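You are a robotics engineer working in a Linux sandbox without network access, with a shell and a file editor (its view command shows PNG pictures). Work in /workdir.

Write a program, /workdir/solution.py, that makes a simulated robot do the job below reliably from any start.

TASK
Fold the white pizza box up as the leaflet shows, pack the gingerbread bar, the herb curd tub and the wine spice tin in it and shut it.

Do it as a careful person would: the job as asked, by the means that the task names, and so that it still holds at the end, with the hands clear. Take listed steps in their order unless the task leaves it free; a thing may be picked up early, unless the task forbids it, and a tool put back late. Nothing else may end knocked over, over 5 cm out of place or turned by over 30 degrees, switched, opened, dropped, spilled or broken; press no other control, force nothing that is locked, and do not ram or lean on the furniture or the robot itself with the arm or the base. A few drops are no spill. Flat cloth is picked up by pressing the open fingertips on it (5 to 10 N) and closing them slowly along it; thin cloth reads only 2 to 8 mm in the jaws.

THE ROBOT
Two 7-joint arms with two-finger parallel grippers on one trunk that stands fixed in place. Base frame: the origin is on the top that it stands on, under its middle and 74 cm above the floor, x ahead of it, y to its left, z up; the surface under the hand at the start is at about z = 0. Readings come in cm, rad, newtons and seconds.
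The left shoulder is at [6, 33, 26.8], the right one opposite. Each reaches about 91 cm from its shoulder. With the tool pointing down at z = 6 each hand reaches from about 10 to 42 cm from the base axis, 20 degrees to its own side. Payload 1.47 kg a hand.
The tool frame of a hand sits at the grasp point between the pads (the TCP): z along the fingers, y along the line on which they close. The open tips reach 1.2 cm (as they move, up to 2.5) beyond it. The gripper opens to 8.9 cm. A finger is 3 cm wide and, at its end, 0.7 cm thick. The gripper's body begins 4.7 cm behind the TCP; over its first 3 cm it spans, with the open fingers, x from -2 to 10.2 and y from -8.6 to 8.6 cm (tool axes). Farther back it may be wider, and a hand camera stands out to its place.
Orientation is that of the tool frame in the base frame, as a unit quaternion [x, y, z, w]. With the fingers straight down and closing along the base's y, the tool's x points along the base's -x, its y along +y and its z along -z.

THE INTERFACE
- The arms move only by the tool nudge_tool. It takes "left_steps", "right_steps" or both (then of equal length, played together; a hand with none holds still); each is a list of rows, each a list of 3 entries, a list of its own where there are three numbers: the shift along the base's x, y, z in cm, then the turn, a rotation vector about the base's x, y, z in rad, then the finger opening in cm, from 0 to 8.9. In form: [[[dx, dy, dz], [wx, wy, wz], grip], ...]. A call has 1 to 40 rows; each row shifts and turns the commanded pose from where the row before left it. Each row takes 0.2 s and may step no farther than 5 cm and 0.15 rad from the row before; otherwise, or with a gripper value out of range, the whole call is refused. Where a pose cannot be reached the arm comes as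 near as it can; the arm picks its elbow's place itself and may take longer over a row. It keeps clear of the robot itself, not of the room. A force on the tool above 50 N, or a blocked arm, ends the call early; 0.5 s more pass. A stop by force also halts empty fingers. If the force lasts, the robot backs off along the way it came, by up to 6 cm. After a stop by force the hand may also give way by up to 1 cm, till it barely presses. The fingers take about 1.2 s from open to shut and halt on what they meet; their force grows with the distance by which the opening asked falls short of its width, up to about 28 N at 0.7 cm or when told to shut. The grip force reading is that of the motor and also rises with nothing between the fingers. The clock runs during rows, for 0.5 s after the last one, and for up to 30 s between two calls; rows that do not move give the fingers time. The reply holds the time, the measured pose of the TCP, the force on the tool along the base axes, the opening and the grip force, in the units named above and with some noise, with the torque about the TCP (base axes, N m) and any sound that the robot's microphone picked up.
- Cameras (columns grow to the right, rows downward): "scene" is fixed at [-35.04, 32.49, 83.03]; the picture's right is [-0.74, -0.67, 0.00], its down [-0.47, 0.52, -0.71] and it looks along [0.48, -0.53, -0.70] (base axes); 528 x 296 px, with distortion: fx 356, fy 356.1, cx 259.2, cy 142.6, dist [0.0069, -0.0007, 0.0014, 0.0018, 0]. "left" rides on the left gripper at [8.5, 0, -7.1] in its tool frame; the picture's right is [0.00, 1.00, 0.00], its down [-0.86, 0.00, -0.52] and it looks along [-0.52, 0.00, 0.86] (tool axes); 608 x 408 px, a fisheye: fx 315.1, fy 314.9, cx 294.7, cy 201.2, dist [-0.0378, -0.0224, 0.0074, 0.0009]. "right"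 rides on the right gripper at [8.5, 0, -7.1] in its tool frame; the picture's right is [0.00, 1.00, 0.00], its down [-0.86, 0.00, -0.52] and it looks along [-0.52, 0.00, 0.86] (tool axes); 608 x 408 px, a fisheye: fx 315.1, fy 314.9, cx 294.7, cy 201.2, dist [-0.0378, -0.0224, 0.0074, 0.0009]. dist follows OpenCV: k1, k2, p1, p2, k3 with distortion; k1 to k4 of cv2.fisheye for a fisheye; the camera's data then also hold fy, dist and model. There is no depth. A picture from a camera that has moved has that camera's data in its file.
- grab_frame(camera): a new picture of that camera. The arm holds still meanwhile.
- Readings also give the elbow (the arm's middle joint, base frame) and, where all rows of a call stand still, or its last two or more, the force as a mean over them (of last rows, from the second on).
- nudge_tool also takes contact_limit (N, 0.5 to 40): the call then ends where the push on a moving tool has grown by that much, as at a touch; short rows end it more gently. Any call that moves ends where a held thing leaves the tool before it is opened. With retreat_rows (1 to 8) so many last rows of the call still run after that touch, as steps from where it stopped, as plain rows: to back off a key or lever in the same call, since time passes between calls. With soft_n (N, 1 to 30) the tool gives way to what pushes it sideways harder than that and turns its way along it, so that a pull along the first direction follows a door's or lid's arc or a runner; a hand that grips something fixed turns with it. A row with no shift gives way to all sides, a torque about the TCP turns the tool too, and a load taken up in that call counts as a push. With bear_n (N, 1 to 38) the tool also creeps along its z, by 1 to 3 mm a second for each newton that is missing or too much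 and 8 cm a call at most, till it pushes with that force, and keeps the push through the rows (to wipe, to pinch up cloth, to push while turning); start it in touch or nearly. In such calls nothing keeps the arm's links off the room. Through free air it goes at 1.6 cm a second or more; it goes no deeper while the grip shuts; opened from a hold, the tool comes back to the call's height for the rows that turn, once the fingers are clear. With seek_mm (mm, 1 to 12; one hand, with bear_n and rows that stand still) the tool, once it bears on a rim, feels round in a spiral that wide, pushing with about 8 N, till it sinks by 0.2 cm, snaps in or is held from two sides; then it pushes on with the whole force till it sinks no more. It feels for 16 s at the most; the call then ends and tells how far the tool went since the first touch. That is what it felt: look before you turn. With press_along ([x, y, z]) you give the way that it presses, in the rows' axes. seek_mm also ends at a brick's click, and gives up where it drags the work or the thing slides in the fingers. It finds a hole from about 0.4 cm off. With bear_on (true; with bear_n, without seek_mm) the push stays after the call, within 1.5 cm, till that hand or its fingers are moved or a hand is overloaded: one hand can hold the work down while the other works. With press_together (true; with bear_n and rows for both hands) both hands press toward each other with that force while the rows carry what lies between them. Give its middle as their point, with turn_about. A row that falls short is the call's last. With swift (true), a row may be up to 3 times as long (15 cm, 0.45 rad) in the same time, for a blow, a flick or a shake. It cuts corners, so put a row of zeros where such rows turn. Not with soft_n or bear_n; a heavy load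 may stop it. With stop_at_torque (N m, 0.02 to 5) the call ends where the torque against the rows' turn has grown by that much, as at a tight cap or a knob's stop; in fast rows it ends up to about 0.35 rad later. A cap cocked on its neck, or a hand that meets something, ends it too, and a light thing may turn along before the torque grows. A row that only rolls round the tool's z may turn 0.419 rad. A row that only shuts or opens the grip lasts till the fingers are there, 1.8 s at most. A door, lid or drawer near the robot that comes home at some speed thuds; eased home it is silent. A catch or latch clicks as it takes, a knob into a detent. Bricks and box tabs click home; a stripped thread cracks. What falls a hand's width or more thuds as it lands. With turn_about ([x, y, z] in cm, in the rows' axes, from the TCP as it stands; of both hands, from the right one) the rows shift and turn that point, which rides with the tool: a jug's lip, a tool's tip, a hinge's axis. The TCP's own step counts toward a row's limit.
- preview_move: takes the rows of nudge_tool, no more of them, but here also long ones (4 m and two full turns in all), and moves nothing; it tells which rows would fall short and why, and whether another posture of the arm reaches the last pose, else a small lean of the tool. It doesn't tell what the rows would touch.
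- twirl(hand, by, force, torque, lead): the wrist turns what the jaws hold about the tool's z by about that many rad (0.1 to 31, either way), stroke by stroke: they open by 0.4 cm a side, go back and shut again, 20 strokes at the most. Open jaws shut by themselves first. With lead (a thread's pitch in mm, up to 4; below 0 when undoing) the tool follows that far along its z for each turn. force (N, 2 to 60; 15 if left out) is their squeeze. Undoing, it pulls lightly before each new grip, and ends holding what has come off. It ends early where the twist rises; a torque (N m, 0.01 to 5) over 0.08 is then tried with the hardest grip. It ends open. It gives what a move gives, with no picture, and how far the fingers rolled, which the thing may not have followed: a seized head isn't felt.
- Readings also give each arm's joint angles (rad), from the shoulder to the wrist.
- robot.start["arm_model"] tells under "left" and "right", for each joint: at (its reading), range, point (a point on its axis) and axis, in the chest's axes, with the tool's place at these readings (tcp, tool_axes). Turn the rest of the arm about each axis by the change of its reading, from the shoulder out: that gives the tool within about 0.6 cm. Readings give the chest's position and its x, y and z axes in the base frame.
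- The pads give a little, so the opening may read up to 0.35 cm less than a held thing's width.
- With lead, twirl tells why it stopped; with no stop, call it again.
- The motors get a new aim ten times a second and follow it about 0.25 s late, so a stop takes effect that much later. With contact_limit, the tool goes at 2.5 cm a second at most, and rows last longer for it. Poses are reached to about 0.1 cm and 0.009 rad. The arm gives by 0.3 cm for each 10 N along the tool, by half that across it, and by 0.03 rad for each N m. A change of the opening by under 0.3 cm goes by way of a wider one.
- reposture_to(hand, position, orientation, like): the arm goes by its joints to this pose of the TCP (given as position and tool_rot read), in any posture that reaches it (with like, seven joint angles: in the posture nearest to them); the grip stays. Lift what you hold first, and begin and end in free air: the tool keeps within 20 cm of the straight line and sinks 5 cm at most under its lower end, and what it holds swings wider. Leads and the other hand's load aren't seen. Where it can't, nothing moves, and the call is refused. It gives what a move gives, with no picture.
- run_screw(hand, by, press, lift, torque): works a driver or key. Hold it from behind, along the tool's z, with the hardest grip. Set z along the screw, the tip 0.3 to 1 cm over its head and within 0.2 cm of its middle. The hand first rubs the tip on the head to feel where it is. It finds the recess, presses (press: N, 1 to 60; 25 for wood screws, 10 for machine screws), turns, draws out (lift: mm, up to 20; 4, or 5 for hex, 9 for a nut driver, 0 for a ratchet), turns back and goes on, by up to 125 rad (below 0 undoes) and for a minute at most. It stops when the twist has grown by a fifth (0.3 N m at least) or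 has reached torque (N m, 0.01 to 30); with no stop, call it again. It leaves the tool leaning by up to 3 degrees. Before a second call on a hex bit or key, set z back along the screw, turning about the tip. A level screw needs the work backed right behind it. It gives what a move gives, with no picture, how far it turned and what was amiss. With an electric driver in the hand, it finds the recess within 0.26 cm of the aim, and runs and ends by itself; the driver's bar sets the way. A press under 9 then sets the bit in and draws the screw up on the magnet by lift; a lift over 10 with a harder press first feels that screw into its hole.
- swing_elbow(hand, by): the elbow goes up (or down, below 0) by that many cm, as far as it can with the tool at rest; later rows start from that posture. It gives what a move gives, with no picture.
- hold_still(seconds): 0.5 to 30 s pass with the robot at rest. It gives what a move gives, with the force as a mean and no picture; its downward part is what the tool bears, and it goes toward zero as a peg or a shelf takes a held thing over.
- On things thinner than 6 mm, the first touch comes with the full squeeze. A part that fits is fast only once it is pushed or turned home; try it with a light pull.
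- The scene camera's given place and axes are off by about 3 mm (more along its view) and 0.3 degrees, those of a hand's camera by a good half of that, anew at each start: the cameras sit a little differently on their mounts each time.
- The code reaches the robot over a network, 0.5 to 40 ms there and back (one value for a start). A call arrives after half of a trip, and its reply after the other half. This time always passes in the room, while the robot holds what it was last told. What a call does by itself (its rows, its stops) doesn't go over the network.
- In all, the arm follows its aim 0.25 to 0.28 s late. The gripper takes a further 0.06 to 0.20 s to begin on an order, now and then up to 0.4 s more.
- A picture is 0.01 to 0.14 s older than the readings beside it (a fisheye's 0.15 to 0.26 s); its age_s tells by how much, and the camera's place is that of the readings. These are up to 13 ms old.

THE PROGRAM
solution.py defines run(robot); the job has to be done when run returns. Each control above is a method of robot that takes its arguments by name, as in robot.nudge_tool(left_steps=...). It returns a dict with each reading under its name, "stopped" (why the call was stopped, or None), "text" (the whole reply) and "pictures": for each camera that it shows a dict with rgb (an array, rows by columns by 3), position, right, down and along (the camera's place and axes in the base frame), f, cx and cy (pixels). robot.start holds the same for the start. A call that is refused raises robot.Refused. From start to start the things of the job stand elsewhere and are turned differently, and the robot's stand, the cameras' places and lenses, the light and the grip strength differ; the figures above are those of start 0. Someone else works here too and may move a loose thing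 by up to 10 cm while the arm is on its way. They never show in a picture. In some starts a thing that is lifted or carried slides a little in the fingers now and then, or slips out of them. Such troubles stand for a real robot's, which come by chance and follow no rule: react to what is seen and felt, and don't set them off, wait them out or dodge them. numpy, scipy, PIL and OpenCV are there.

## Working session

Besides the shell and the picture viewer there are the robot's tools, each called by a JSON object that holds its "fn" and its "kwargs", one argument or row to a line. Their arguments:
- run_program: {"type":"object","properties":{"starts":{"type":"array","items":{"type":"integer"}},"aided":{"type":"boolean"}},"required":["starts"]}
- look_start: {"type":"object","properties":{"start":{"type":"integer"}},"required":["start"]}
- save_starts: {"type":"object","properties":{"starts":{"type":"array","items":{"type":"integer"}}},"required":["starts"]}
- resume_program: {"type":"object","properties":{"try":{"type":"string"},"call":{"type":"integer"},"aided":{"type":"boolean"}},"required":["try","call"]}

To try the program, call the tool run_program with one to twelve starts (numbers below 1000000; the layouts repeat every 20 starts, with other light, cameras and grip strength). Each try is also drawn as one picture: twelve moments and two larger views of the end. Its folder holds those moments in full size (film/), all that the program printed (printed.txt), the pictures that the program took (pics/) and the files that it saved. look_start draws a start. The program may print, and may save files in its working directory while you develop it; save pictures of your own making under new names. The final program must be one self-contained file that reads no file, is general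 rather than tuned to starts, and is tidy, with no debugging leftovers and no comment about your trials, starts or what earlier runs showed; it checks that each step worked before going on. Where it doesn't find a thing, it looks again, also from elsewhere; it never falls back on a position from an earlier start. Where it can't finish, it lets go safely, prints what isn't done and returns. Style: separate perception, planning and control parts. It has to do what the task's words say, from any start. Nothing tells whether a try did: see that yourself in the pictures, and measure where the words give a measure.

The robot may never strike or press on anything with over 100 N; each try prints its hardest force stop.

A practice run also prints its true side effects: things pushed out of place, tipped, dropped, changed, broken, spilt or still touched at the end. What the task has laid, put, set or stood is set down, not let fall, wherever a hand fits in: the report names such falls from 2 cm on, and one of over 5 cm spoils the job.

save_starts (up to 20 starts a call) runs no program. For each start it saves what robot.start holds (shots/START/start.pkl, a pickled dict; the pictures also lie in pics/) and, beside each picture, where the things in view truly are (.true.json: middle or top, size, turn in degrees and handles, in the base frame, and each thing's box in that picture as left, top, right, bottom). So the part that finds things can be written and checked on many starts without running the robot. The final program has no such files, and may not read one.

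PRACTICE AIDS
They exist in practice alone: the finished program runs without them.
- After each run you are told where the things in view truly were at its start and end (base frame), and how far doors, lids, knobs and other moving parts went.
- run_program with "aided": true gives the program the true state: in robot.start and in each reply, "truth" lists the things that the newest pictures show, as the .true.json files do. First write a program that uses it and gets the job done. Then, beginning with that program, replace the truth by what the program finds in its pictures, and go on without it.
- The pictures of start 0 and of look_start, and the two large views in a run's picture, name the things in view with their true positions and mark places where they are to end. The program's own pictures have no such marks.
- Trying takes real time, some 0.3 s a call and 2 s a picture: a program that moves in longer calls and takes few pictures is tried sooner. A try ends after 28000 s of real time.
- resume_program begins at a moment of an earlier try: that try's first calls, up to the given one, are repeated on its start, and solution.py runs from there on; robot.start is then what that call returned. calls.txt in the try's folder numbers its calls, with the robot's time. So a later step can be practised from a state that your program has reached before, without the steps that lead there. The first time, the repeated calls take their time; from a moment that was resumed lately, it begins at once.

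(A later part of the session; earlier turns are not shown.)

```bash
cd /workdir; cat dev/prim.py; cat dev/lib.py
```

```text
Z=V(0,0,1); X=V(1,0,0); Y=V(0,1,0)
STILL=[(None,)]*2
BASE={'left':V(6,33,0),'right':V(6,-33,0)}
def other(h): return HANDS[h=='left']
def fbox(b,h): return b.B.inv().apply(b.force(h))
def tippose(b,P,Rb,g,toward=None):
    """TCP pose that puts the tip (middle, or the pad edge of the finger on side `toward`) at box point P."""
    y=0 if toward is None else np.sign(Rb.apply([0,1,0])@toward)*g/2
    return (b.W(np.array(P,float)-Rb.apply([0,y,tiplen(g)])),b.B*Rb,g)
def tipnow(b,h,toward=None):
    p,R=b.pose(h); R=b.B.inv()*R; g=b.last[h+'_width']
    y=0 if toward is None else np.sign(R.apply([0,1,0])@toward)*g/2
    return b.inbox(h)+R.apply([0,y,tiplen(g)])
def down(cam,lean=(0,0,0)):
    """tool down, camera toward cam, body leaning by the vector lean (degrees)"""
    R=tool([0,0,-1],cam); lean=np.array(lean,float)
    return R if not lean.any() else rv(np.cross(Z,lean),np.linalg.norm(lean))*R
def pressed(b,h,P,Rb,g,depth):
    low=1.5*abs(Rb.apply(X)[2])+(g/2+.7)*abs(Rb.apply(Y)[2])
    p,R,g=tippose(b,(P[0],P[1],.3+low-depth),Rb,g)
    return (p+.3*max(depth,0)*unit((BASE[h]-p)*V(1,1,0)),R,g)
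def hold(b,h,P,Rb,g=0,N=22):
    b.move(**{h:[pressed(b,h,P,Rb,g,-max(1,tipnow(b,h)[2]-.5)),pressed(b,h,P,Rb,g,-.5)]},quiet=True)
    d=N/55
    for k in range(4):
        b.move(**{h:[pressed(b,h,P,Rb,g,d)]+STILL},step=.12,quiet=True)
        f=b.force(h)[2]
        if f>N*.87: break
        d+=(N-f)/35
    print('hold',h,P,'d %.2f'%d,fbox(b,h),np.array(b.last[h+'_joint angles']))
def rise(b,h,z=8,g=None):
    p=b.cmd[h][0].copy(); p[2]=z; b.move(**{h:[(p,None,g)]},quiet=True,free=True)
def joints(b): print('   q',np.array(b.last['left_joint angles']),np.array(b.last['right_joint angles']))
def drag(b,c,yaw,PL=(0,-11),PR=(0,4),g=2):
    Rb=b.B.inv()*down(X); P={'left':PL,'right':PR}
    b.move(**{h:[tippose(b,(*P[h],max(1,tipnow(b,h)[2])),Rb,g),tippose(b,(*P[h],.7),Rb,g)] for h in HANDS},quiet=True)
    b.move(**{h:[pressed(b,h,P[h],Rb,g,.55)]+STILL for h in HANDS},step=.1,tag='dragpress')
    b.o=V(*c,0); b.B=rv(Z,yaw); Rb=b.B.inv()*down(X)
    E={h:pressed(b,h,P[h],Rb,g,.55) for h in HANDS}
    E={h:(e[0]+.6*unit(e[0]-b.cmd[h][0]),e[1],g) for h,e in E.items()}
    n=int(max(np.linalg.norm(E[h][0]-b.cmd[h][0]) for h in HANDS)/.7)+1
    b.move(**{h:[(b.cmd[h][0]+(E[h][0]-b.cmd[h][0])*k/n,) for k in range(1,n+1)] for h in HANDS},tag='drag')
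    b.move(**{h:[(b.cmd[h][0]+V(0,0,12),)] for h in HANDS},quiet=True,free=True)
def peel(b,h,H,out,L,Rb,g,pre,top,name):
    """friction lift of a flat panel's edge; H hinge point (box frame, z=0)"""
    def at(r,a): return tippose(b,H+r*(np.cos(rad(a))*out+np.sin(rad(a))*Z)-.05*Z,Rb,g,out)
    b.move(**{h:[tippose(b,H+(L+.7)*out+Z*max(1,tipnow(b,h)[2]),Rb,g,out),tippose(b,H+(L+.7)*out+Z*.5,Rb,g,out)]},quiet=True)
    b.move(**{h:[at(L+.7,0)]},step=.15,quiet=True)
    b.move(**{h:[at(L-pre,0)]+[at(L-pre-.15*k/5,top*k/5) for k in range(1,6)]},step=.6,tag='peel')
    print('  ',b.ang(name))
    b.move(**{h:[at(L+.3,top),tippose(b,H+(L+.8)*out+Z*L*np.sin(rad(top)),Rb,g,out)]},step=.6,quiet=True)
    print('  ',b.ang(name))
def side(b,sg,yp,yf,hp,hf,lean):
    h='left' if sg>0 else 'right'; o=other(h); name='left side' if sg<0 else 'right side'
    out=V(sg,0,0); g=2.5; Rb=down(Y*sg,out*6); H=V(sg*8.1,yp,0); Rh=down(-Y*sg,-out*lean)
    hold(b,o,hp,Rh,0,26)
    peel(b,h,H,out,4.85,Rb,g,.9,36,name); joints(b)
    if hf!=hp: rise(b,o,3.7); hold(b,o,hf,Rh,0,16)
    H=V(sg*8.1,yf,0); Rb=down(Y*sg,out*10)
    def P(x,z): return tippose(b,H+x*out+z*Z,Rb,g,out)
    def A(a,r=3.8): return P(r*np.cos(rad(a))+.15*np.sin(rad(a)),.15+r*np.sin(rad(a))-.15*np.cos(rad(a)))
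    b.move(**{h:[P(5.7,2),P(5.6,.25)]},step=1.5,quiet=True)
    b.move(**{h:[P(4.6,.25),P(4.0,1.2),P(3.3,2.2),P(2.2,3.0)]+[A(a) for a in (75,90,105,120,130,139)]+STILL},step=.6,tag='fold')
    print('  ',b.ang(name)); joints(b)
    b.move(**{h:[A(a) for a in (125,110,95,80,65)]+[P(2.2,7)]},step=1,quiet=True)
    print('  ',b.ang(name))
def ear(b,h,sx,sy,cam,top=112):
    name=('left' if sx<0 else 'right')+(' front ear' if sy<0 else ' back ear')
    H=V(sx*9.2,sy*8.35,0); Rb=down(cam)
    def A(a,z=2.8,r=4.0):
        d=np.cos(rad(a))*sy*Y-np.sin(rad(a))*sx*X; n=np.sin(rad(a))*sy*Y+np.cos(rad(a))*sx*X
        ext=abs(n@Rb.apply(X))*1.5+abs(n@Rb.apply(Y))*.7+.15
        return tippose(b,H+r*d+ext*n+z*Z,Rb,0)
    b.move(**{h:[A(-25,7.5),A(-25)]},quiet=True)
    b.move(**{h:[A(a) for a in np.linspace(a0+10,top,11)]},step=1,tag="ear")
    print('  ',b.ang(name,name.split()[0]+' side')); joints(b)
    b.move(**{h:[A(a) for a in np.linspace(top-15,45,4)]+[A(45,8)]},step=1.5,quiet=True)
    print('  ',b.ang(name,name.split()[0]+' side'))
def slide(b,h,P,Rb,c,N=7):
    hold(b,h,P,Rb,0,N); d=V(*c,0)-b.o
    b.move(**{h:[(b.cmd[h][0]+d+.3*unit(d),)]},step=.4,bear_n=N,tag='slide')
    rise(b,h,14)
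def front(b):
    h='left'; out=-Y; g=5; Rb=down(-X,out*6.5); H=V(0,-8.65,0); L=10.05
    def P(x,z): return tippose(b,H+x*out+z*Z,Rb,g,out)
    def A(a,r,m): return P(r*np.cos(rad(a)),.15+r*np.sin(rad(a))-m)
    b.move(left=[P(L+.9,max(1,tipnow(b,h)[2])),P(L+.9,.5)],quiet=True)
    b.move(left=[P(L+.9,.03)],step=.15,quiet=True)
    b.move(left=[P(L-.45,.03)]+STILL,step=.4,tag='seat'); e=(tipnow(b,h,out)-H)@out; print('edge',e)
    b.move(left=[A(a,L-.45,.2) for a in (6,12,18,24,30,36,42)],step=1.2,tag='peel'); print(b.angles())
    b.move(left=[P(L+.9,6),P(L+.9,.3)],step=1.5,quiet=True); print(b.angles())
    Rb=down(-X,out*4)
    def P(x,z): return tippose(b,H+x*out+z*Z,Rb,2 if z>6 else 5,out)
    b.move(left=[P(L+.9,.3)]+STILL,quiet=True)
    b.move(left=[P(L-.45,.3)]+[A(a,L-.35,1.2) for a in (15,22,29,36,43,50)],step=1.2,tag='raise'); print(b.angles())
    for w in ((57,64,71),(78,85),(92,),(99,)):
        b.move(left=[A(a,L-.35,1.2) for a in w]+STILL,step=.7,tag='raise'); b.look('left'); print(b.angles())
    for w in ((-2.7,8),(-3.6,7.2),(-4.2,6.2)):
        b.move(left=[P(*w)]+STILL,step=.5,tag='roll'); b.look('left'); print(b.angles())
def fmean(b,h):
    return fbox(b,h)
def edge_truth(b):
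    a=[b.T[n]['now'] for n in ('front wall','wall top','inner wall')]; c=np.cumsum(rad(a))
    return np.r_[a],V(np.cos(c)@[4.85,.7,4.5],.15+np.sin(c)@[4.85,.7,4.5])
def seat(b,h,P,out,L,N):
    """P(x,z) pose; returns commanded x,z with finger just off the table and pushing N on the edge"""
    b.move(**{h:[P(L+.9,max(1,tipnow(b,h)[2])),P(L+.9,.5)]},quiet=True)
    z=.1
    for k in range(6):
        b.move(**{h:[P(L+.9,z)]+STILL},step=.15,quiet=True); f=fbox(b,h)
        print('  z %.2f'%z,f,tipnow(b,h,out))
        if f[2]>1.5: break
        z-=.07
    z+=f[2]/35
    x=L-N*.07
    for k in range(6):
        b.move(**{h:[P(x,z)]+STILL},step=.3,quiet=True); f=fbox(b,h)
        print('  x %.2f z %.2f'%(x,z),f,tipnow(b,h,out))
        if f[2]<2 and abs(f@out-N)<1.5: break
        if f[2]>2: z+=(f[2]-.7)/45
        else: x-=(N-f@out)*.07
    return x,z
def seat(b,h,P,out,L,N):
    b.move(**{h:[P(L+.9,max(1,tipnow(b,h)[2])),P(L+.9,.5)]},quiet=True)
    z=.03
    for k in range(6):
        b.move(**{h:[P(L+.9,z)]+STILL},step=.15,quiet=True); f=fbox(b,h)
        if f[2]>1.5: break
        z-=.07
    z+=f[2]/35+.1
    x=L-N*.075
    for k in range(7):
        b.move(**{h:[P(x,z)]+STILL},step=.3,quiet=True); f=fbox(b,h)
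        if f[2]<2 and abs(f@out-N)<2: break
        if f[2]>2: z+=(f[2]-.7)/45
        else: x-=(N-f@out)*.07
    print('  seat',k,'x %.2f z %.2f'%(x,z),f,tipnow(b,h,out))
    return x,z
def side(b,sg,yp,yf,hp,hf,lean,FM=26):
    h='left' if sg>0 else 'right'; o=other(h); name='left side' if sg<0 else 'right side'
    out=V(sg,0,0); g=4.5; Rb=down(Y*sg,out*6.5); H=V(sg*8.1,yp,0); Rh=down(-Y*sg,-out*lean)
    hold(b,o,hp,Rh,0,26)
    def P(x,z): return tippose(b,H+x*out+z*Z,Rb,g,out)
    x,z0=seat(b,h,P,out,4.85,12)
    b.move(**{h:[P(r*np.cos(rad(a)),z0+r*np.sin(rad(a))) for a,r in ((3,x),(10,x),(20,x+.05),(30,x+.1),(40,x+.15))]},tag='peel'); print('  ',b.ang(name))
    b.move(**{h:[P(4.3,3),P(5.7,3)]},quiet=True); print('  ',b.ang(name))
    if hf!=hp: rise(b,o,3.7); hold(b,o,hf,Rh,0,16)
    H=V(sg*8.1,yf,0); Rb=down(Y*sg,out*10); g=2.5
    def A(a,r=3.9): return P(r*np.cos(rad(a))+.15*np.sin(rad(a)),.15+r*np.sin(rad(a))-.15*np.cos(rad(a)))
    b.move(**{h:[P(5.7,2),P(5.7,2),P(5.6,.25)]},step=1.5,quiet=True)
    b.move(**{h:[P(4.6,.25),P(4.0,1.2),P(3.3,2.2),P(2.2,3.0)]+[A(a) for a in (75,90,105,120,130,139)]+STILL},step=.6,tag='fold')
    print('  ',b.ang(name)); a=139
    for k in range(8):
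        f=np.linalg.norm(fbox(b,h))
        if f>FM: break
        a+=np.clip((FM+2-f)*.6,2,7)
        b.move(**{h:[A(a,3.9+(a-139)*.02)]+STILL},step=.2,quiet=True); print('   a %.0f'%a,fbox(b,h),b.ang(name))
    b.move(**{h:[A(a) for a in (140,125,110,95,80)]+[P(1.2,7)]},step=1,quiet=True)
    print('  ',b.ang(name))
def ear(b,h,sx,sy,cam,top=112):
    name=('left' if sx<0 else 'right')+(' front ear' if sy<0 else ' back ear')
    H=V(sx*(8.1+2.8/np.tan(rad(b.T[name.split()[0]+' side']['now']))-.2),sy*8.35,0); Rb=down(cam)
    def A(a,z=2.8,r=4.0):
        d=np.cos(rad(a))*sy*Y-np.sin(rad(a))*sx*X; n=np.sin(rad(a))*sy*Y+np.cos(rad(a))*sx*X
        ext=abs(n@Rb.apply(X))*1.5+abs(n@Rb.apply(Y))*.7+.15
        return tippose(b,H+r*d+ext*n+z*Z,Rb,0)
    a0=b.T[name]["now"]-15; b.move(**{h:[A(a0,7.5),A(a0)]},quiet=True)
    b.move(**{h:[A(a) for a in np.linspace(a0+10,top,11)]},step=1,tag="ear")
    s=b.ang(name,name.split()[0]+' side')
    b.move(**{h:[A(a) for a in np.linspace(top-15,45,4)]+[A(45,8)]},step=1.5,quiet=True)
    print('  ',s.split('box')[0],'->',b.ang(name,name.split()[0]+' side'))
def frep(b,t,h='left',tw=-Y):
    f=fbox(b,h); a,e=edge_truth(b); p=tipnow(b,h,tw)-V(0,-8.65,0)
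    print('#%d'%(b.n-1),t,'ang',a,'tip %.2f %.2f'%(-p[1],p[2]),'w',b.last[h+'_width'],'F %.1f %.1f'%(-f[1],f[2]),b.T['box']['centre'],'S %.0f %.0f E %.0f %.0f'%tuple(b.T[n]['now'] for n in ('left side','right side','left front ear','right front ear')),b.last['stopped'] or '',[e[:100] for e in b.extra() if 'as much as was asked' not in e and 'stops so far' not in e] or '')
def front1(b,x0=-4.4,L=10.35):
    h='left'; out=-Y; g=5; Rb=down(-X,out*6); H=V(x0,-8.65,0)
    def P(x,z): return tippose(b,H+x*out+z*Z,Rb,g,out)
    x,z0=seat(b,h,P,out,L,12); r=x-5.2
    b.move(left=[P(5.2+(r+d)*np.cos(rad(a)),z0+(r+d)*np.sin(rad(a))) for a,d in ((3,0),(10,0),(20,.05),(30,.1),(40,.15),(50,.25),(60,.3))],quiet=True); frep(b,'curl')
    b.move(left=[P(L-1,4.2),P(L+1,4)],quiet=True); frep(b,'rest'); joints(b)
def front2(b,x0=-4.4,L=10.35):
    out=-Y; H=V(x0,-8.65,0)
    def P(x,z,g=0,lean=10): return tippose(b,H+x*out+z*Z,down(-X,out*lean),g,-out)
    b.move(left=[P(L+1.8,4)]*5+[P(L+1.8,.4)],quiet=True); joints(b)
    b.move(left=[P(*w) for w in ((10.3,.4),(9.8,1.8),(9.1,3.2),(7.5,5.2),(5.1,6.6),(2.2,7.3,0,6),(-.3,7.6,0,2))],step=.6,quiet=True); frep(b,'up',tw=Y)
    for w in ([(-.8,7.6,1.2,0),(-1.2,7.5,2.4,0),(-1.6,7.4,3.6,0),(-1.9,7.3,4.8,0)],[(-3.3,6.4,4.8,0)],[(-4,5.6,4.8,0)],[(-4.1,4.5,4.5,0)],[(-3.9,3.3,4.1,0)],[(-3.2,2.2,3.4,0)],[(-2.6,1.7,2.8,0),(-2,1.3,2.2,0)],[(-1.4,1.2,1.6,0),(-.85,1.2,1,0)],[(-.5,1.2,.3,0)]):
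        b.move(left=[P(*q) for q in w]+STILL,step=.6,quiet=True); frep(b,w[-1],tw=Y)
        if np.linalg.norm(fbox(b,'left'))>25: break
    b.look('left')
def ear(b,h,sx,sy,cam,top=150,z=1.2):
    name=('left' if sx<0 else 'right')+(' front ear' if sy<0 else ' back ear')
    H=V(sx*8.1,sy*8.35,0); Rb=down(cam)
    def A(a,z=z,r=4.0):
        d=np.cos(rad(a))*sy*Y-np.sin(rad(a))*sx*X; n=np.sin(rad(a))*sy*Y+np.cos(rad(a))*sx*X
        c=np.sign(n@Rb.apply(X))*1.5*Rb.apply(X)+np.sign(n@Rb.apply(Y))*.7*Rb.apply(Y)
        ext=c@n+.15
        return tippose(b,H+r*d+ext*n+z*Z,Rb,0)
    a0=b.T[name]["now"]-15; b.move(**{h:[A(a0,7.5),A(a0)]},quiet=True)
    b.move(**{h:[A(a) for a in np.arange(top,a0,-12)[::-1]]+STILL},step=1,tag="ear")
    s=b.ang(name,name.split()[0]+' side')
    b.move(**{h:[A(a) for a in np.linspace(top-15,75,5)]+[A(75,8)]},step=1.5,quiet=True)
    print('  ',s.split('box')[0],'->',b.ang(name,name.split()[0]+' side'))
def front2(b,x0=-4.4,L=10.35):
    out=-Y; H=V(x0,-8.65,0)
    def P(x,z,g=0,lean=15): return tippose(b,H+x*out+z*Z,down(-X,out*lean-X*lean),g,-out)
    b.move(left=[P(L+1.8,4)]*5+[P(L+1.8,.55)],quiet=True); joints(b)
    for w in ([(10.3,.55),(9.7,1.8),(9,3.1)],[(7.3,5.0,0,13)],[(5.0,6.4,0,10)],[(2.2,7.2,0,6)],[(-.3,7.6,0,2)]):
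        b.move(left=[P(*q) for q in w],step=.6,quiet=True); frep(b,w[-1],tw=Y)
    if b.T['front wall']['now']<30: return
    for w in ([(-.8,7.6,1.2,0),(-1.2,7.5,2.4,0),(-1.6,7.4,3.6,0),(-1.9,7.3,4.8,0)],[(-3.3,6.4,4.8,0)],[(-4,5.6,4.8,0)],[(-4.1,4.5,4.5,0)],[(-3.9,3.3,4.1,0)],[(-3.2,2.2,3.4,0)],[(-2.6,1.7,2.8,0),(-2,1.3,2.2,0)],[(-1.4,1.2,1.6,0),(-.85,1.2,1,0)],[(-.5,1.2,.3,0)]):
        b.move(left=[P(*q) for q in w]+STILL,step=.6,quiet=True); frep(b,w[-1],tw=Y)
        if np.linalg.norm(fbox(b,'left'))>25: break
    b.look('left')
def drag(b,c,yaw,PL=(0,-11),PR=(0,4),N=9):
    Rb=b.B.inv()*down(X); P={'left':PL,'right':PR}
    b.move(**{h:[tippose(b,(*P[h],max(1,tipnow(b,h)[2])),Rb,0),tippose(b,(*P[h],.7),Rb,0)] for h in HANDS},quiet=True)
    b.move(**{h:[pressed(b,h,P[h],Rb,0,.2)]+STILL for h in HANDS},step=.1,tag='dragpress')
    S={h:b.W(*P[h],0) for h in HANDS}
    b.o=V(*c,0); b.B=rv(Z,yaw)
    D={h:b.W(*P[h],0)-S[h] for h in HANDS}; D={h:d+.4*unit(d) for h,d in D.items()}
    n=int(max(np.linalg.norm(d) for d in D.values())/.6)+1
    b.move(**{h:[(b.cmd[h][0]+D[h]*k/n,) for k in range(1,n+1)] for h in HANDS},bear_n=N,tag='drag')
    b.move(**{h:[(b.cmd[h][0]+V(0,0,12),)] for h in HANDS},quiet=True,free=True)
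def side(b,sg,yp,yf,hp,hf,lean,FM=21):
    h='left' if sg>0 else 'right'; o=other(h); name='left side' if sg<0 else 'right side'
    out=V(sg,0,0); g=4.5; Rb=down(Y*sg,out*6.5); H=V(sg*8.1,yp,0); Rh=down(-Y*sg,-out*lean)
    hold(b,o,hp,Rh,0,26)
    def P(x,z): return tippose(b,H+x*out+z*Z,Rb,g,out)
    x,z0=seat(b,h,P,out,4.85,12)
    b.move(**{h:[P(r*np.cos(rad(a)),z0+r*np.sin(rad(a))) for a,r in ((3,x),(10,x),(20,x+.05),(30,x+.1),(40,x+.15))]},quiet=True); s=b.ang(name)
    b.move(**{h:[P(4.3,3),P(5.7,3)]},quiet=True); print('  ',s,b.ang(name))
    if hf!=hp: rise(b,o,3.7); hold(b,o,hf,Rh,0,24)
    H=V(sg*8.1,yf,0); Rb=down(Y*sg,out*6); g=2.5
    def A(a,r=3.9): return P(r*np.cos(rad(a))+.15*np.sin(rad(a)),.15+r*np.sin(rad(a))-.15*np.cos(rad(a)))
    b.move(**{h:[P(5.7,2),P(5.7,2),P(5.6,.25)]},step=1.5,quiet=True)
    b.move(**{h:[P(4.35,.25),P(4.05,1.1),P(3.6,1.9),P(2.9,2.6),P(2.1,3.1)]+[A(a) for a in (75,90,105,120,130,140,150,158)]+STILL},step=.6,tag='fold')
    print('  ',b.ang(name)); a=158
    for k in range(8):
        f=np.linalg.norm(fbox(b,h))
        if f>FM: break
        a+=np.clip((FM+2-f)*.6,2,7)
        b.move(**{h:[A(a,3.9+(a-158)*.02)]+STILL},step=.2,quiet=True); print('   a %.0f'%a,fbox(b,h),b.ang(name))
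    for w in ([A(a) for a in (160,140,125,110,95,80)],[A(80),P(1.2,7)]): b.move(**{h:w},step=1,quiet=True,free=True)
< truncated lines 244-277 >
...np.linalg.norm(fbox(b,h))
        if f>FM: break
        a+=np.clip((FM+2-f)*.6,2,7)
        b.move(**{h:[A(a,3.9+(a-158)*.02)]+STILL},step=.2,quiet=True); print('   a %.0f'%a,fbox(b,h),b.ang(name))
    for w in ([A(a) for a in (160,140,125,110,95,80)],[A(80),P(1.2,7)]): b.move(**{h:w},step=1,quiet=True,free=True)
    print('  ',b.ang(name))
def front2(b,x0=-4.4,L=10.35):
    out=-Y; H=V(x0,-8.65,0)
    def P(x,z,lean=0,e=-1):
        R=down(-Y,out*lean-X*lean); return tippose(b,H+x*out+z*Z-R.apply(X)*1.5*e,R,0)
    b.move(left=[P(L+1.5,4,8)]*5+[P(L+1.5,.45,8)],quiet=True); joints(b)
    for w in ([(9.6,.45,8),(9,1.8,8),(8.3,3.1,8)],[(6.6,5.0,8),(4.3,6.4,6),(1.5,7.2,3),(-1,7.6)]):
        b.move(left=[P(*q) for q in w],step=.6,quiet=True); frep(b,w[-1])
    if b.T['front wall']['now']<30: return
    for w in ([(-2.6,7.3),(-3.9,6.4)],[(-3.7,5.7,0,1)],[(-3.6,4.6,0,1),(-3.2,3.3,0,1)],[(-2.5,2.3,0,1)],[(-1.8,1.7,0,1)],[(-1.3,1.7,0,1)],[(-.8,1.7,0,1)],[(-.3,1.7,0,1)],[(.1,1.7,0,1)]):
        b.move(left=[P(*q) for q in w]+STILL,step=.6,quiet=True); frep(b,w[-1])
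        if np.linalg.norm(fbox(b,'left'))>16: break
    b.look('left')
    b.move(left=[P(*q,0,1) for q in ((-3,2.0),(-4.5,4),(-5,7),(-4,10))],step=1,quiet=True); frep(b,'rest')
def front2(b,x0=-4.4,L=10.35):
    out=-Y
    def P(x,z,lean=0,e=-1,X0=x0):
        R=down(-Y,out*lean-X*lean*(e<0 and x>0)); return tippose(b,V(X0,-8.65,0)+x*out+z*Z-R.apply(X)*1.5*e,R,0)
    b.move(left=[P(L+1.5,4,8)]*5+[P(L+1.5,.45,8)],quiet=True)
    b.move(left=[P(*q) for q in [(9.6,.45,8),(9,1.8,8),(8.3,3.1,8),(6.6,5.0,8),(4.3,6.4,8),(1.5,7.2,8,-1,-3),(-1,7.6,8,-1,-2)]],step=.6,quiet=True); frep(b,'up')
    if b.T['front wall']['now']<30: return
    for w in ([(-2.6,7.3,10,-1),(-3.9,6.4,12,-1),(-3.7,5.7,12,1)],[(-3.6,4.6,10,1),(-3.2,3.3,6,1)],[(-2.5,2.3,2,1)],[(-1.8,1.7,0,1)],[(-1.3,1.7,0,1)],[(-.8,1.7,0,1)],[(-.3,1.7,0,1)],[(.1,1.7,0,1)]):
        b.move(left=[P(*q,-1) for q in w]+STILL,step=.6,quiet=True); frep(b,w[-1]); print('    M',b.last['right_torque'])
        if np.linalg.norm(fbox(b,'left'))>16: break
    b.look('left')
    b.move(left=[P(*q,8,1,-1) for q in ((-2.5,2.0),(-3.5,4),(-3.5,7),(-2,10))],step=1,quiet=True); frep(b,'rest')
def dirv(a): return V(0,np.cos(rad(a)),np.sin(rad(a)))
def chain(t1,t2):
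    H2=V(0,8.65,.15)+4.85*dirv(t1); return H2,H2+16.25*dirv(t1+t2)
def tilt(beta,p,R):
    Q=rv(X,beta) if beta else Rot.identity(); E=V(0,-8.8,0)
    return E+Q.apply(p-E),Q*R
def flap_grip(t1,t2,t3,x0=-2,skew=25,cam=-1,r=1.2,beta=0):
    d=dirv(t1+t2+t3); back=np.cos(rad(skew))*d-np.sin(rad(skew))*X
    return tilt(beta,chain(t1,t2)[1]+(r+1.5*abs(np.sin(rad(skew)))*.5)*d+x0*X+2.44*back,tool(-back,cam*X))
def wall_grip(x0=4.5,skew=10,beta=0,up=0):
    back=np.cos(rad(skew))*Z-np.sin(rad(skew))*X
    return tilt(beta,V(x0,-8.3,1.6+up)+2.44*back,tool(-back,-X))
def wing_grip(t1,t2,sg,phi,cone=12,cam=1,r=2.6,s=12.4,up=0):
    a=dirv(t1+t2); n=dirv(t1+t2+90); u=np.cos(rad(phi))*sg*X+np.sin(rad(phi))*n
    back=np.cos(rad(cone))*a+np.sin(rad(cone))*u
    return chain(t1,t2)[0]+sg*7.75*X+s*a+r*u+(2.44+up)*back,tool(-back,cam*u)
def Wp(b,pr,g=None): return (b.W(pr[0]),b.B*pr[1],g)
def lerp(a,c,n): return [np.array(a,float)+(np.array(c,float)-np.array(a,float))*k/n for k in range(1,n+1)]
def lrep(b,t):
    g=lambda n:('%.0f'%b.T[n]['now'] if n in b.fresh else '?')
    print('#%d'%(b.n-1),t,'BW',g('back wall'),'Ld',g('lid'),'Fl',g('lid flap'),'W',g('left lid wing'),g('right lid wing'),'WT',g('wall top'),'box',b.T['box']['centre'],b.T['box']['yaw'],b.T['box']['tilt'],'FL',fbox(b,'left').round(1),'FR',fbox(b,'right').round(1),'w',b.last['left_width'],b.last['right_width'])
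def back(pr,d): return pr[0]-pr[1].apply(Z)*d,pr[1]
def side_grip(sg,cam,up=0,y=0): return V(sg*8.1,y,2.2+2.44+up),down(cam)
def pack(b,h,name,P,cam,g,zt):
    t=b.T[name]; c=V(*t['centre'][:2],0); R=b.B*down(cam)
    Rg=R
    if 'bar' in name:
        d=V(np.cos(rad(t['yaw'])),np.sin(rad(t['yaw'])),0); Rg=down(d*np.sign(d@V(1,.3,0)))
    b.repost(h,c+Z*14,Rg)
    b.move(**{h:[(None,None,g+2.5)]},quiet=True)
    b.move(**{h:[(c+Z*(zt+2.35),None,g+2.5)]},quiet=True); b.move(**{h:[(None,None,0)]},quiet=True)
    b.move(**{h:[(c+Z*12,)]+STILL*3},quiet=True); print(name,'w',b.last[h+'_width'],b.last[h+'_mean force'])
    e=b.W(*P,0)
    b.move(**{h:[(e+Z*12,R),(e+Z*(zt+2.35+.9),R)]},quiet=True); b.move(**{h:[(e+Z*(zt+2.35+.3),R)]+STILL},step=.2,quiet=True); print('  set',b.force(h)); joints(b)
    b.move(**{h:[(None,None,g+.8)]},quiet=True); b.move(**{h:[(e+Z*16,)]},quiet=True,free=True)
def wing_peg(t1,t2,sg,x,s=11.5,d=1.9,lean=18,fw=8,up=0):
    R=down(-sg*X,sg*X*lean+Y*fw); P=chain(t1,t2)[0]+s*dirv(t1+t2)+d*dirv(t1+t2+90)+sg*x*X+up*Z
    return P-R.apply(V(1.5,0,2.44)),R
def wing_grip(t1,t2,sg,phi,cone=48,cam=-1,r=2.4,s=8.7,up=0):
    a=dirv(t1+t2); n=dirv(t1+t2+90); u=np.cos(rad(phi))*sg*X+np.sin(rad(phi))*n
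    bk=np.cos(rad(cone))*a+np.sin(rad(cone))*u
    return chain(t1,t2)[0]+sg*7.75*X+s*a+r*u+(2.44+up)*bk,tool(-bk,cam*u)
def goto(b,h,p,R,z=30):
    rise(b,h,max(z,b.cmd[h][0][2])); b.repost(h,V(p[0],p[1],max(z,p[2])),R); b.move(**{h:[(p,R)]},quiet=True)
def pack(b,h,name,P,cam,g,zt):
    t=b.T[name]; c=V(*t['centre'][:2],0); R=b.B*down(cam); Rg=R
    if 'bar' in name:
        d=V(np.cos(rad(t['yaw'])),np.sin(rad(t['yaw'])),0); Rg=down(d*np.sign(d@V(1,.3,0)))
    goto(b,h,c+Z*14,Rg,24)
    b.move(**{h:[(None,None,g+2.5)]},quiet=True)
    b.move(**{h:[(c+Z*(zt+2.35),None,g+2.5)]},quiet=True); b.move(**{h:[(None,None,0)]},quiet=True)
    e=b.W(*P,0); m=b.W(P[0],0,0)
    b.move(**{h:[(c+Z*11,),(V(m[0],m[1]+np.sign(c[1])*16,11),R),(m+Z*11,R),(e+Z*10,R),(e+Z*(zt+2.35+.9),R)]},quiet=True); b.move(**{h:[(e+Z*(zt+2.35+.3),R)]+STILL},step=.2,quiet=True)
    b.move(**{h:[(None,None,g+.8)]},quiet=True); b.move(**{h:[(e+Z*10,),(m+Z*12,),(V(22,np.sign(c[1])*20,24),)]},quiet=True,free=True)
import numpy as np, cv2, pickle, json, time
from scipy.spatial.transform import Rotation as Rot, Slerp
np.set_printoptions(precision=2,suppress=True,linewidth=200)
import builtins
_log=open('log.txt','w'); _all=open('all.txt','w')
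def print(*a,**k): builtins.print(*a,**k,file=_log,flush=True)
rad=np.radians; deg=np.degrees
HANDS=('left','right')
def V(*a): return np.array(a,float)
def unit(a): a=np.asarray(a,float); return a/np.linalg.norm(a)
def tool(z, x):
    z=unit(z); x=np.array(x,float); x=unit(x-z*(x@z))
    return Rot.from_matrix(np.column_stack([x,np.cross(z,x),z]))
def rv(axis,a): return Rot.from_rotvec(unit(axis)*rad(a))
def rodr(a,t):
    K=np.array([[0,-a[2],a[1]],[a[2],0,-a[0]],[-a[1],a[0],0]])
    return np.eye(3)+np.sin(t)*K+(1-np.cos(t))*K@K
class Arm:
    def __init__(s,m,chest):
        s.at=np.array(m['at']); s.rng=np.array(m['range']); s.pt=np.array(m['point'])+chest
        s.ax=np.array([unit(a) for a in m['axis']]); s.tcp=np.array(m['tcp'])+chest; s.R0=Rot.from_matrix(np.array(m['tool_axes']).T).as_matrix()
    def fk(s,q):
        R=np.eye(3); t=np.zeros(3); P=[];A=[]
        for i in range(7):
            P.append(R@s.pt[i]+t); A.append(R@s.ax[i])
            Q=rodr(s.ax[i],q[i]-s.at[i]); t=t+R@(s.pt[i]-Q@s.pt[i]); R=R@Q
        return R@s.tcp+t,R@s.R0,np.array(P),np.array(A)
    def ik(s,p,R,q,ref=None,it=60):
        q=np.array(q,float); Rm=R.as_matrix()
        for k in range(it):
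            t,M,P,A=s.fk(q)
            e=np.r_[(p-t)/30,Rot.from_matrix(Rm@M.T).as_rotvec()]
            J=np.vstack([np.cross(A,t-P).T/30,A.T])
            Ji=J.T@np.linalg.inv(J@J.T+1e-4*np.eye(6))
            dq=Ji@e
            if ref is not None and k<it-8:
                g=np.zeros(7); g[2]=-q[2]*.6; g[4]=-q[4]*.1
                dq+=(np.eye(7)-Ji@J)@g
            dq*=min(1,.4/np.abs(dq).max()) if np.abs(dq).max()>0 else 1
            q=np.clip(q+dq,s.rng[:,0]+.03,s.rng[:,1]-.03)
            if ref is None and np.abs(e).max()<1e-4: break
        return q,np.abs(e).max()
    def natural(s,p,R):
        w=p-24*R.apply([0,0,1])-s.pt[0]; az=np.arctan2(w[1],w[0]); x=R.apply([1,0,0])
        j7=(np.arctan2(x[1],x[0])-az+np.pi)%(2*np.pi)-np.pi
        best=None
        for d in (0,2*np.pi*-np.sign(j7)):
            q0=V(az*s.ax[0][2],0,0,1.0,0,1.0,np.clip((j7+d)*s.s7,-3,3))
            q,e=s.ik(p,R,q0,ref=1)
            c=e*100+abs(q[2])
            if best is None or c<best[0]: best=(c,q,e)
            if e<1e-3 and abs(q[2])<.2: break
        return best[1:]
class Bot:
    def __init__(s,robot):
        s.r=robot; s.last=robot.start; s.T={}; s.n=0; s.B=Rot.identity(); s.o=V(0,0,0)
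        s.grip={h:min(8.9,max(0,robot.start[h+'_width'])) for h in HANDS}
        am=robot.start.get('arm_model') or ARM_MODEL
        s.arm={h:Arm(am[h],V(0,0,26.8)) for h in HANDS}
        for a in s.arm.values():
            a.s7=np.sign(a.fk(V(0,0,0,1,0,1,0))[3][6][2])
        s.cmd={h:s.pose(h) for h in HANDS}
        s.note(robot.start)
    def note(s,r):
        s.n+=1
        _all.write('#%d\n%s\n'%(s.n-1,r['text'])); _all.flush()
        if 'left_position' in r: s.last=r
        if 'truth' in r:
            s.fresh=[]
            for t in r['truth']:
                n=t['name'].replace('white pizza box ','').replace('white pizza box','box'); s.T[n]=t; s.fresh.append(n)
        return r
    def pose(s,h): return np.array(s.last[h+'_position']),Rot.from_quat(s.last[h+'_tool_rot'])
    def force(s,h): return np.array(s.last[h+'_ft_force'])
    def extra(s):
        return [l for l in s.last['text'].split('\n') if not any(l.startswith(k) for k in('time_s','left_','right_','chest')) and 'joints allow' not in l]
    def angles(s):
        ab=lambda n:''.join(w[0] for w in n.split()).upper()+('d' if n=='lid' else '')
        return ' '.join(f"{ab(n)}={s.T[n]['now']:.0f}" for n in sorted(s.fresh) if 'now' in s.T[n])+' box %s %s t%s'%(s.T['box']['centre'],s.T['box']['yaw'],s.T['box']['tilt'])
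    def path(s,h,wps,step=3.0,ang=0.12):
        p0,R0=s.cmd[h]; g0=s.grip[h]; rows=[]
        for w in wps:
            p,R,g=(list(w)+[None]*2)[:3]; R=R0 if R is None else R; g=g0 if g is None else g
            p=p0 if p is None else np.array(p,float)
            d=p-p0; v=(R*R0.inv()).as_rotvec()
            n=int(max(1,np.ceil(np.linalg.norm(d)/step),np.ceil(np.linalg.norm(v)/ang)))
            rows+=[[list(d/n),list(v/n),float(g)]]*n
            p0,R0,g0=p,R,g
        return rows,(p0,R0),g0
    def move(s,step=3.0,ang=0.12,tag='',quiet=False,**kw):
        P={h:s.path(h,kw.pop(h),step,ang) for h in HANDS if h in kw}
        free=kw.pop('free',False)
        n=max(len(v[0]) for v in P.values())
        rows={h:v[0]+[[[0,0,0],[0,0,0],float(v[2])]]*(n-len(v[0])) for h,v in P.items()}
        bad=False
        for i in range(0,n,40):
            s.note(s.r.nudge_tool(**{h+'_steps':r[i:i+40] for h,r in rows.items()},**kw))
            bad=bool(s.last['stopped']) or 'out of reach' in s.last['text']
            if bad: break
        if s.last['stopped']: s.cmd={h:s.pose(h) for h in HANDS}
        if free and 'held thing left' in (s.last['stopped'] or ''):
            return s.move(step,ang,tag,quiet,**{h:[(v[1][0],v[1][1],v[2])] for h,v in P.items()},**kw)
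        for h,v in P.items():
            s.grip[h]=v[2]
            s.cmd[h]=s.pose(h) if (bad or 'bear_n' in kw or 'soft_n' in kw or MEASURED) else v[1]
            if not quiet or bad or 'heard' in s.last['text'] or 'click' in s.last['text']: print(f'#{s.n-1} {tag} {h[0]}',s.inbox(h),'e%.2f'%np.linalg.norm(s.pose(h)[0]-v[1][0]),'F',np.round(s.B.inv().apply(s.force(h)),1),'w',s.last[h+'_width'],'| o',np.round(s.B.inv().apply(s.force(HANDS[h=='left'])),0),'STOP' if s.last['stopped'] else '',[e[:130] for e in s.extra() if 'as much as was asked' not in e and 'stops so far' not in e] or '')
        return s.last
    def touch(s,h,d=(0,0,-3),lim=3):
        s.move(**{h:[(s.cmd[h][0]+V(*d),)]},contact_limit=lim,step=.15,tag='touch')
    def press(s,h,d=.45):
        s.move(**{h:[(s.cmd[h][0]-V(0,0,d),)]+[(None,)]*2},step=.05,tag='press')
    def bear(s,h,n,rows=6):
        s.move(**{h:[(None,)]*rows},bear_n=n,bear_on=True,tag='bear')
    def ang(s,*names): return ' '.join(f"{n}={s.T[n]['now']:.1f}" if n in s.fresh else n+'=?' for n in names)+' box %s %s t%s'%(s.T['box']['centre'],s.T['box']['yaw'],s.T['box']['tilt'])
    def repost(s,h,p,R):
        q,e=s.arm[h].natural(np.array(p,float),R)
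        s.note(s.r.reposture_to(hand=h,position=list(map(float,p)),orientation=list(R.as_quat()),like=list(q)))
        s.cmd[h]=s.pose(h)
        print(f'#{s.n-1} repost',h,'e %.3f'%e,np.array(s.last[h+'_joint angles']))
    def look(s,c):
        r=s.note(s.r.grab_frame(camera=c)); return r['pictures'][c]
    def boxframe(s):
        b=s.T['box']; yaw=b['yaw']
        M={'left side':(-8.12,0),'right side':(8.12,0),'front wall':(0,-8.65),'back wall':(0,8.65)}
        A=[(0,0)]+[M[n] for n in M if n in s.fresh]; Q=[b['centre'][:2]]+[s.T[n]['pivot'][:2] for n in M if n in s.fresh]
        A=np.array(A,float); Q=np.array(Q); a=A-A.mean(0); q=Q-Q.mean(0)
        ys=[yaw]
        if len(A)>2: ys+=[yaw+(deg(np.arctan2((a[:,0]*q[:,1]-a[:,1]*q[:,0]).sum(),(a*q).sum()))-yaw+180)%360-180]*2
        s.B=rv([0,0,1],np.mean(ys)); s.o=V(*Q.mean(0),0)-s.B.apply(V(*A.mean(0),0))
    def inbox(s,h): return s.B.inv().apply(s.pose(h)[0]-s.o)
    def W(s,*p): return s.o+s.B.apply(V(*p) if len(p)==3 else np.array(p[0],float))
MEASURED=False
def tiplen(g): return float(np.interp(g,[0,2,4,6,7.5,8.9],[2.44,2.52,2.43,2.1,1.72,1.23]))

ARM_MODEL= {'left': {'at': [0.60598, 0.3269, 0.20752, 1.67587, -0.07261, 1.14616, -2.3089], 'range': [[-3.05433, 3.05433], [-2.02458, 2.05949], [-3.05433, 3.05433], [-0.05236, 3.15905], [-3.05433, 3.05433], [-1.65806, 3.10669], [-3.05433, 3.05433]], 'point': [[6.0, 33.0, 0.0], [6.0, 33.0, 0.0], [13.73, 27.64, 27.75], [17.12, 23.98, 26.1], [40.68, -1.08, 19.04], [40.68, -1.08, 19.04], [45.79, -6.71, 9.34]], 'axis': [[0.0, 0.0, -1.0], [0.5696, 0.8219, 0.0], [-0.264, 0.1829, -0.947], [0.7177, 0.6932, -0.0662], [-0.6131, 0.6741, 0.4119], [0.7398, 0.6729, 0.0], [0.0, 0.0, 1.0]], 'slides': [False, False, False, False, False, False, False], 'tcp': [45.79, -6.71, -5.64],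 'tool_axes': [[-1.0, 0.0, 0.0], [0.0, 1.0, 0.0], [0.0, 0.0, -1.0]]}, 'right': {'at': [-0.91926, -0.59428, 0.42778, 2.28499, 0.23859, 1.41197, 2.54486], 'range': [[-3.05433, 3.05433], [-2.02458, 2.05949], [-3.05433, 3.05433], [-0.05236, 3.15905], [-3.05433, 3.05433], [-1.65806, 3.10669], [-3.05433, 3.05433]], 'point': [[6.0, -33.0, 0.0], [6.0, -33.0, 0.0], [-3.95, -19.95, 24.28], [0.18, -21.78, 26.95], [30.17, -39.93, 28.99], [30.17, -39.93, 28.99], [36.47, -44.2, 19.3]], 'axis': [[0.0, 0.0, 1.0], [0.7952, 0.6063, 0.0], [-0.3395, 0.4453, 0.8285], [0.5152, 0.825, -0.2323], [0.8171, -0.5546, -0.1577], [0.5618, 0.8273, 0.0012], [0.0011, 0.0007, -1.0]], 'slides': [False, False, False, False, False, False, False], 'tcp': [36.49, -44.19, 4.32], 'tool_axes': [[-1.0, -0.0003, -0.0011], [-0.0003, 1.0, 0.0007], [0.0011, 0.0007, -1.0]]}}
```

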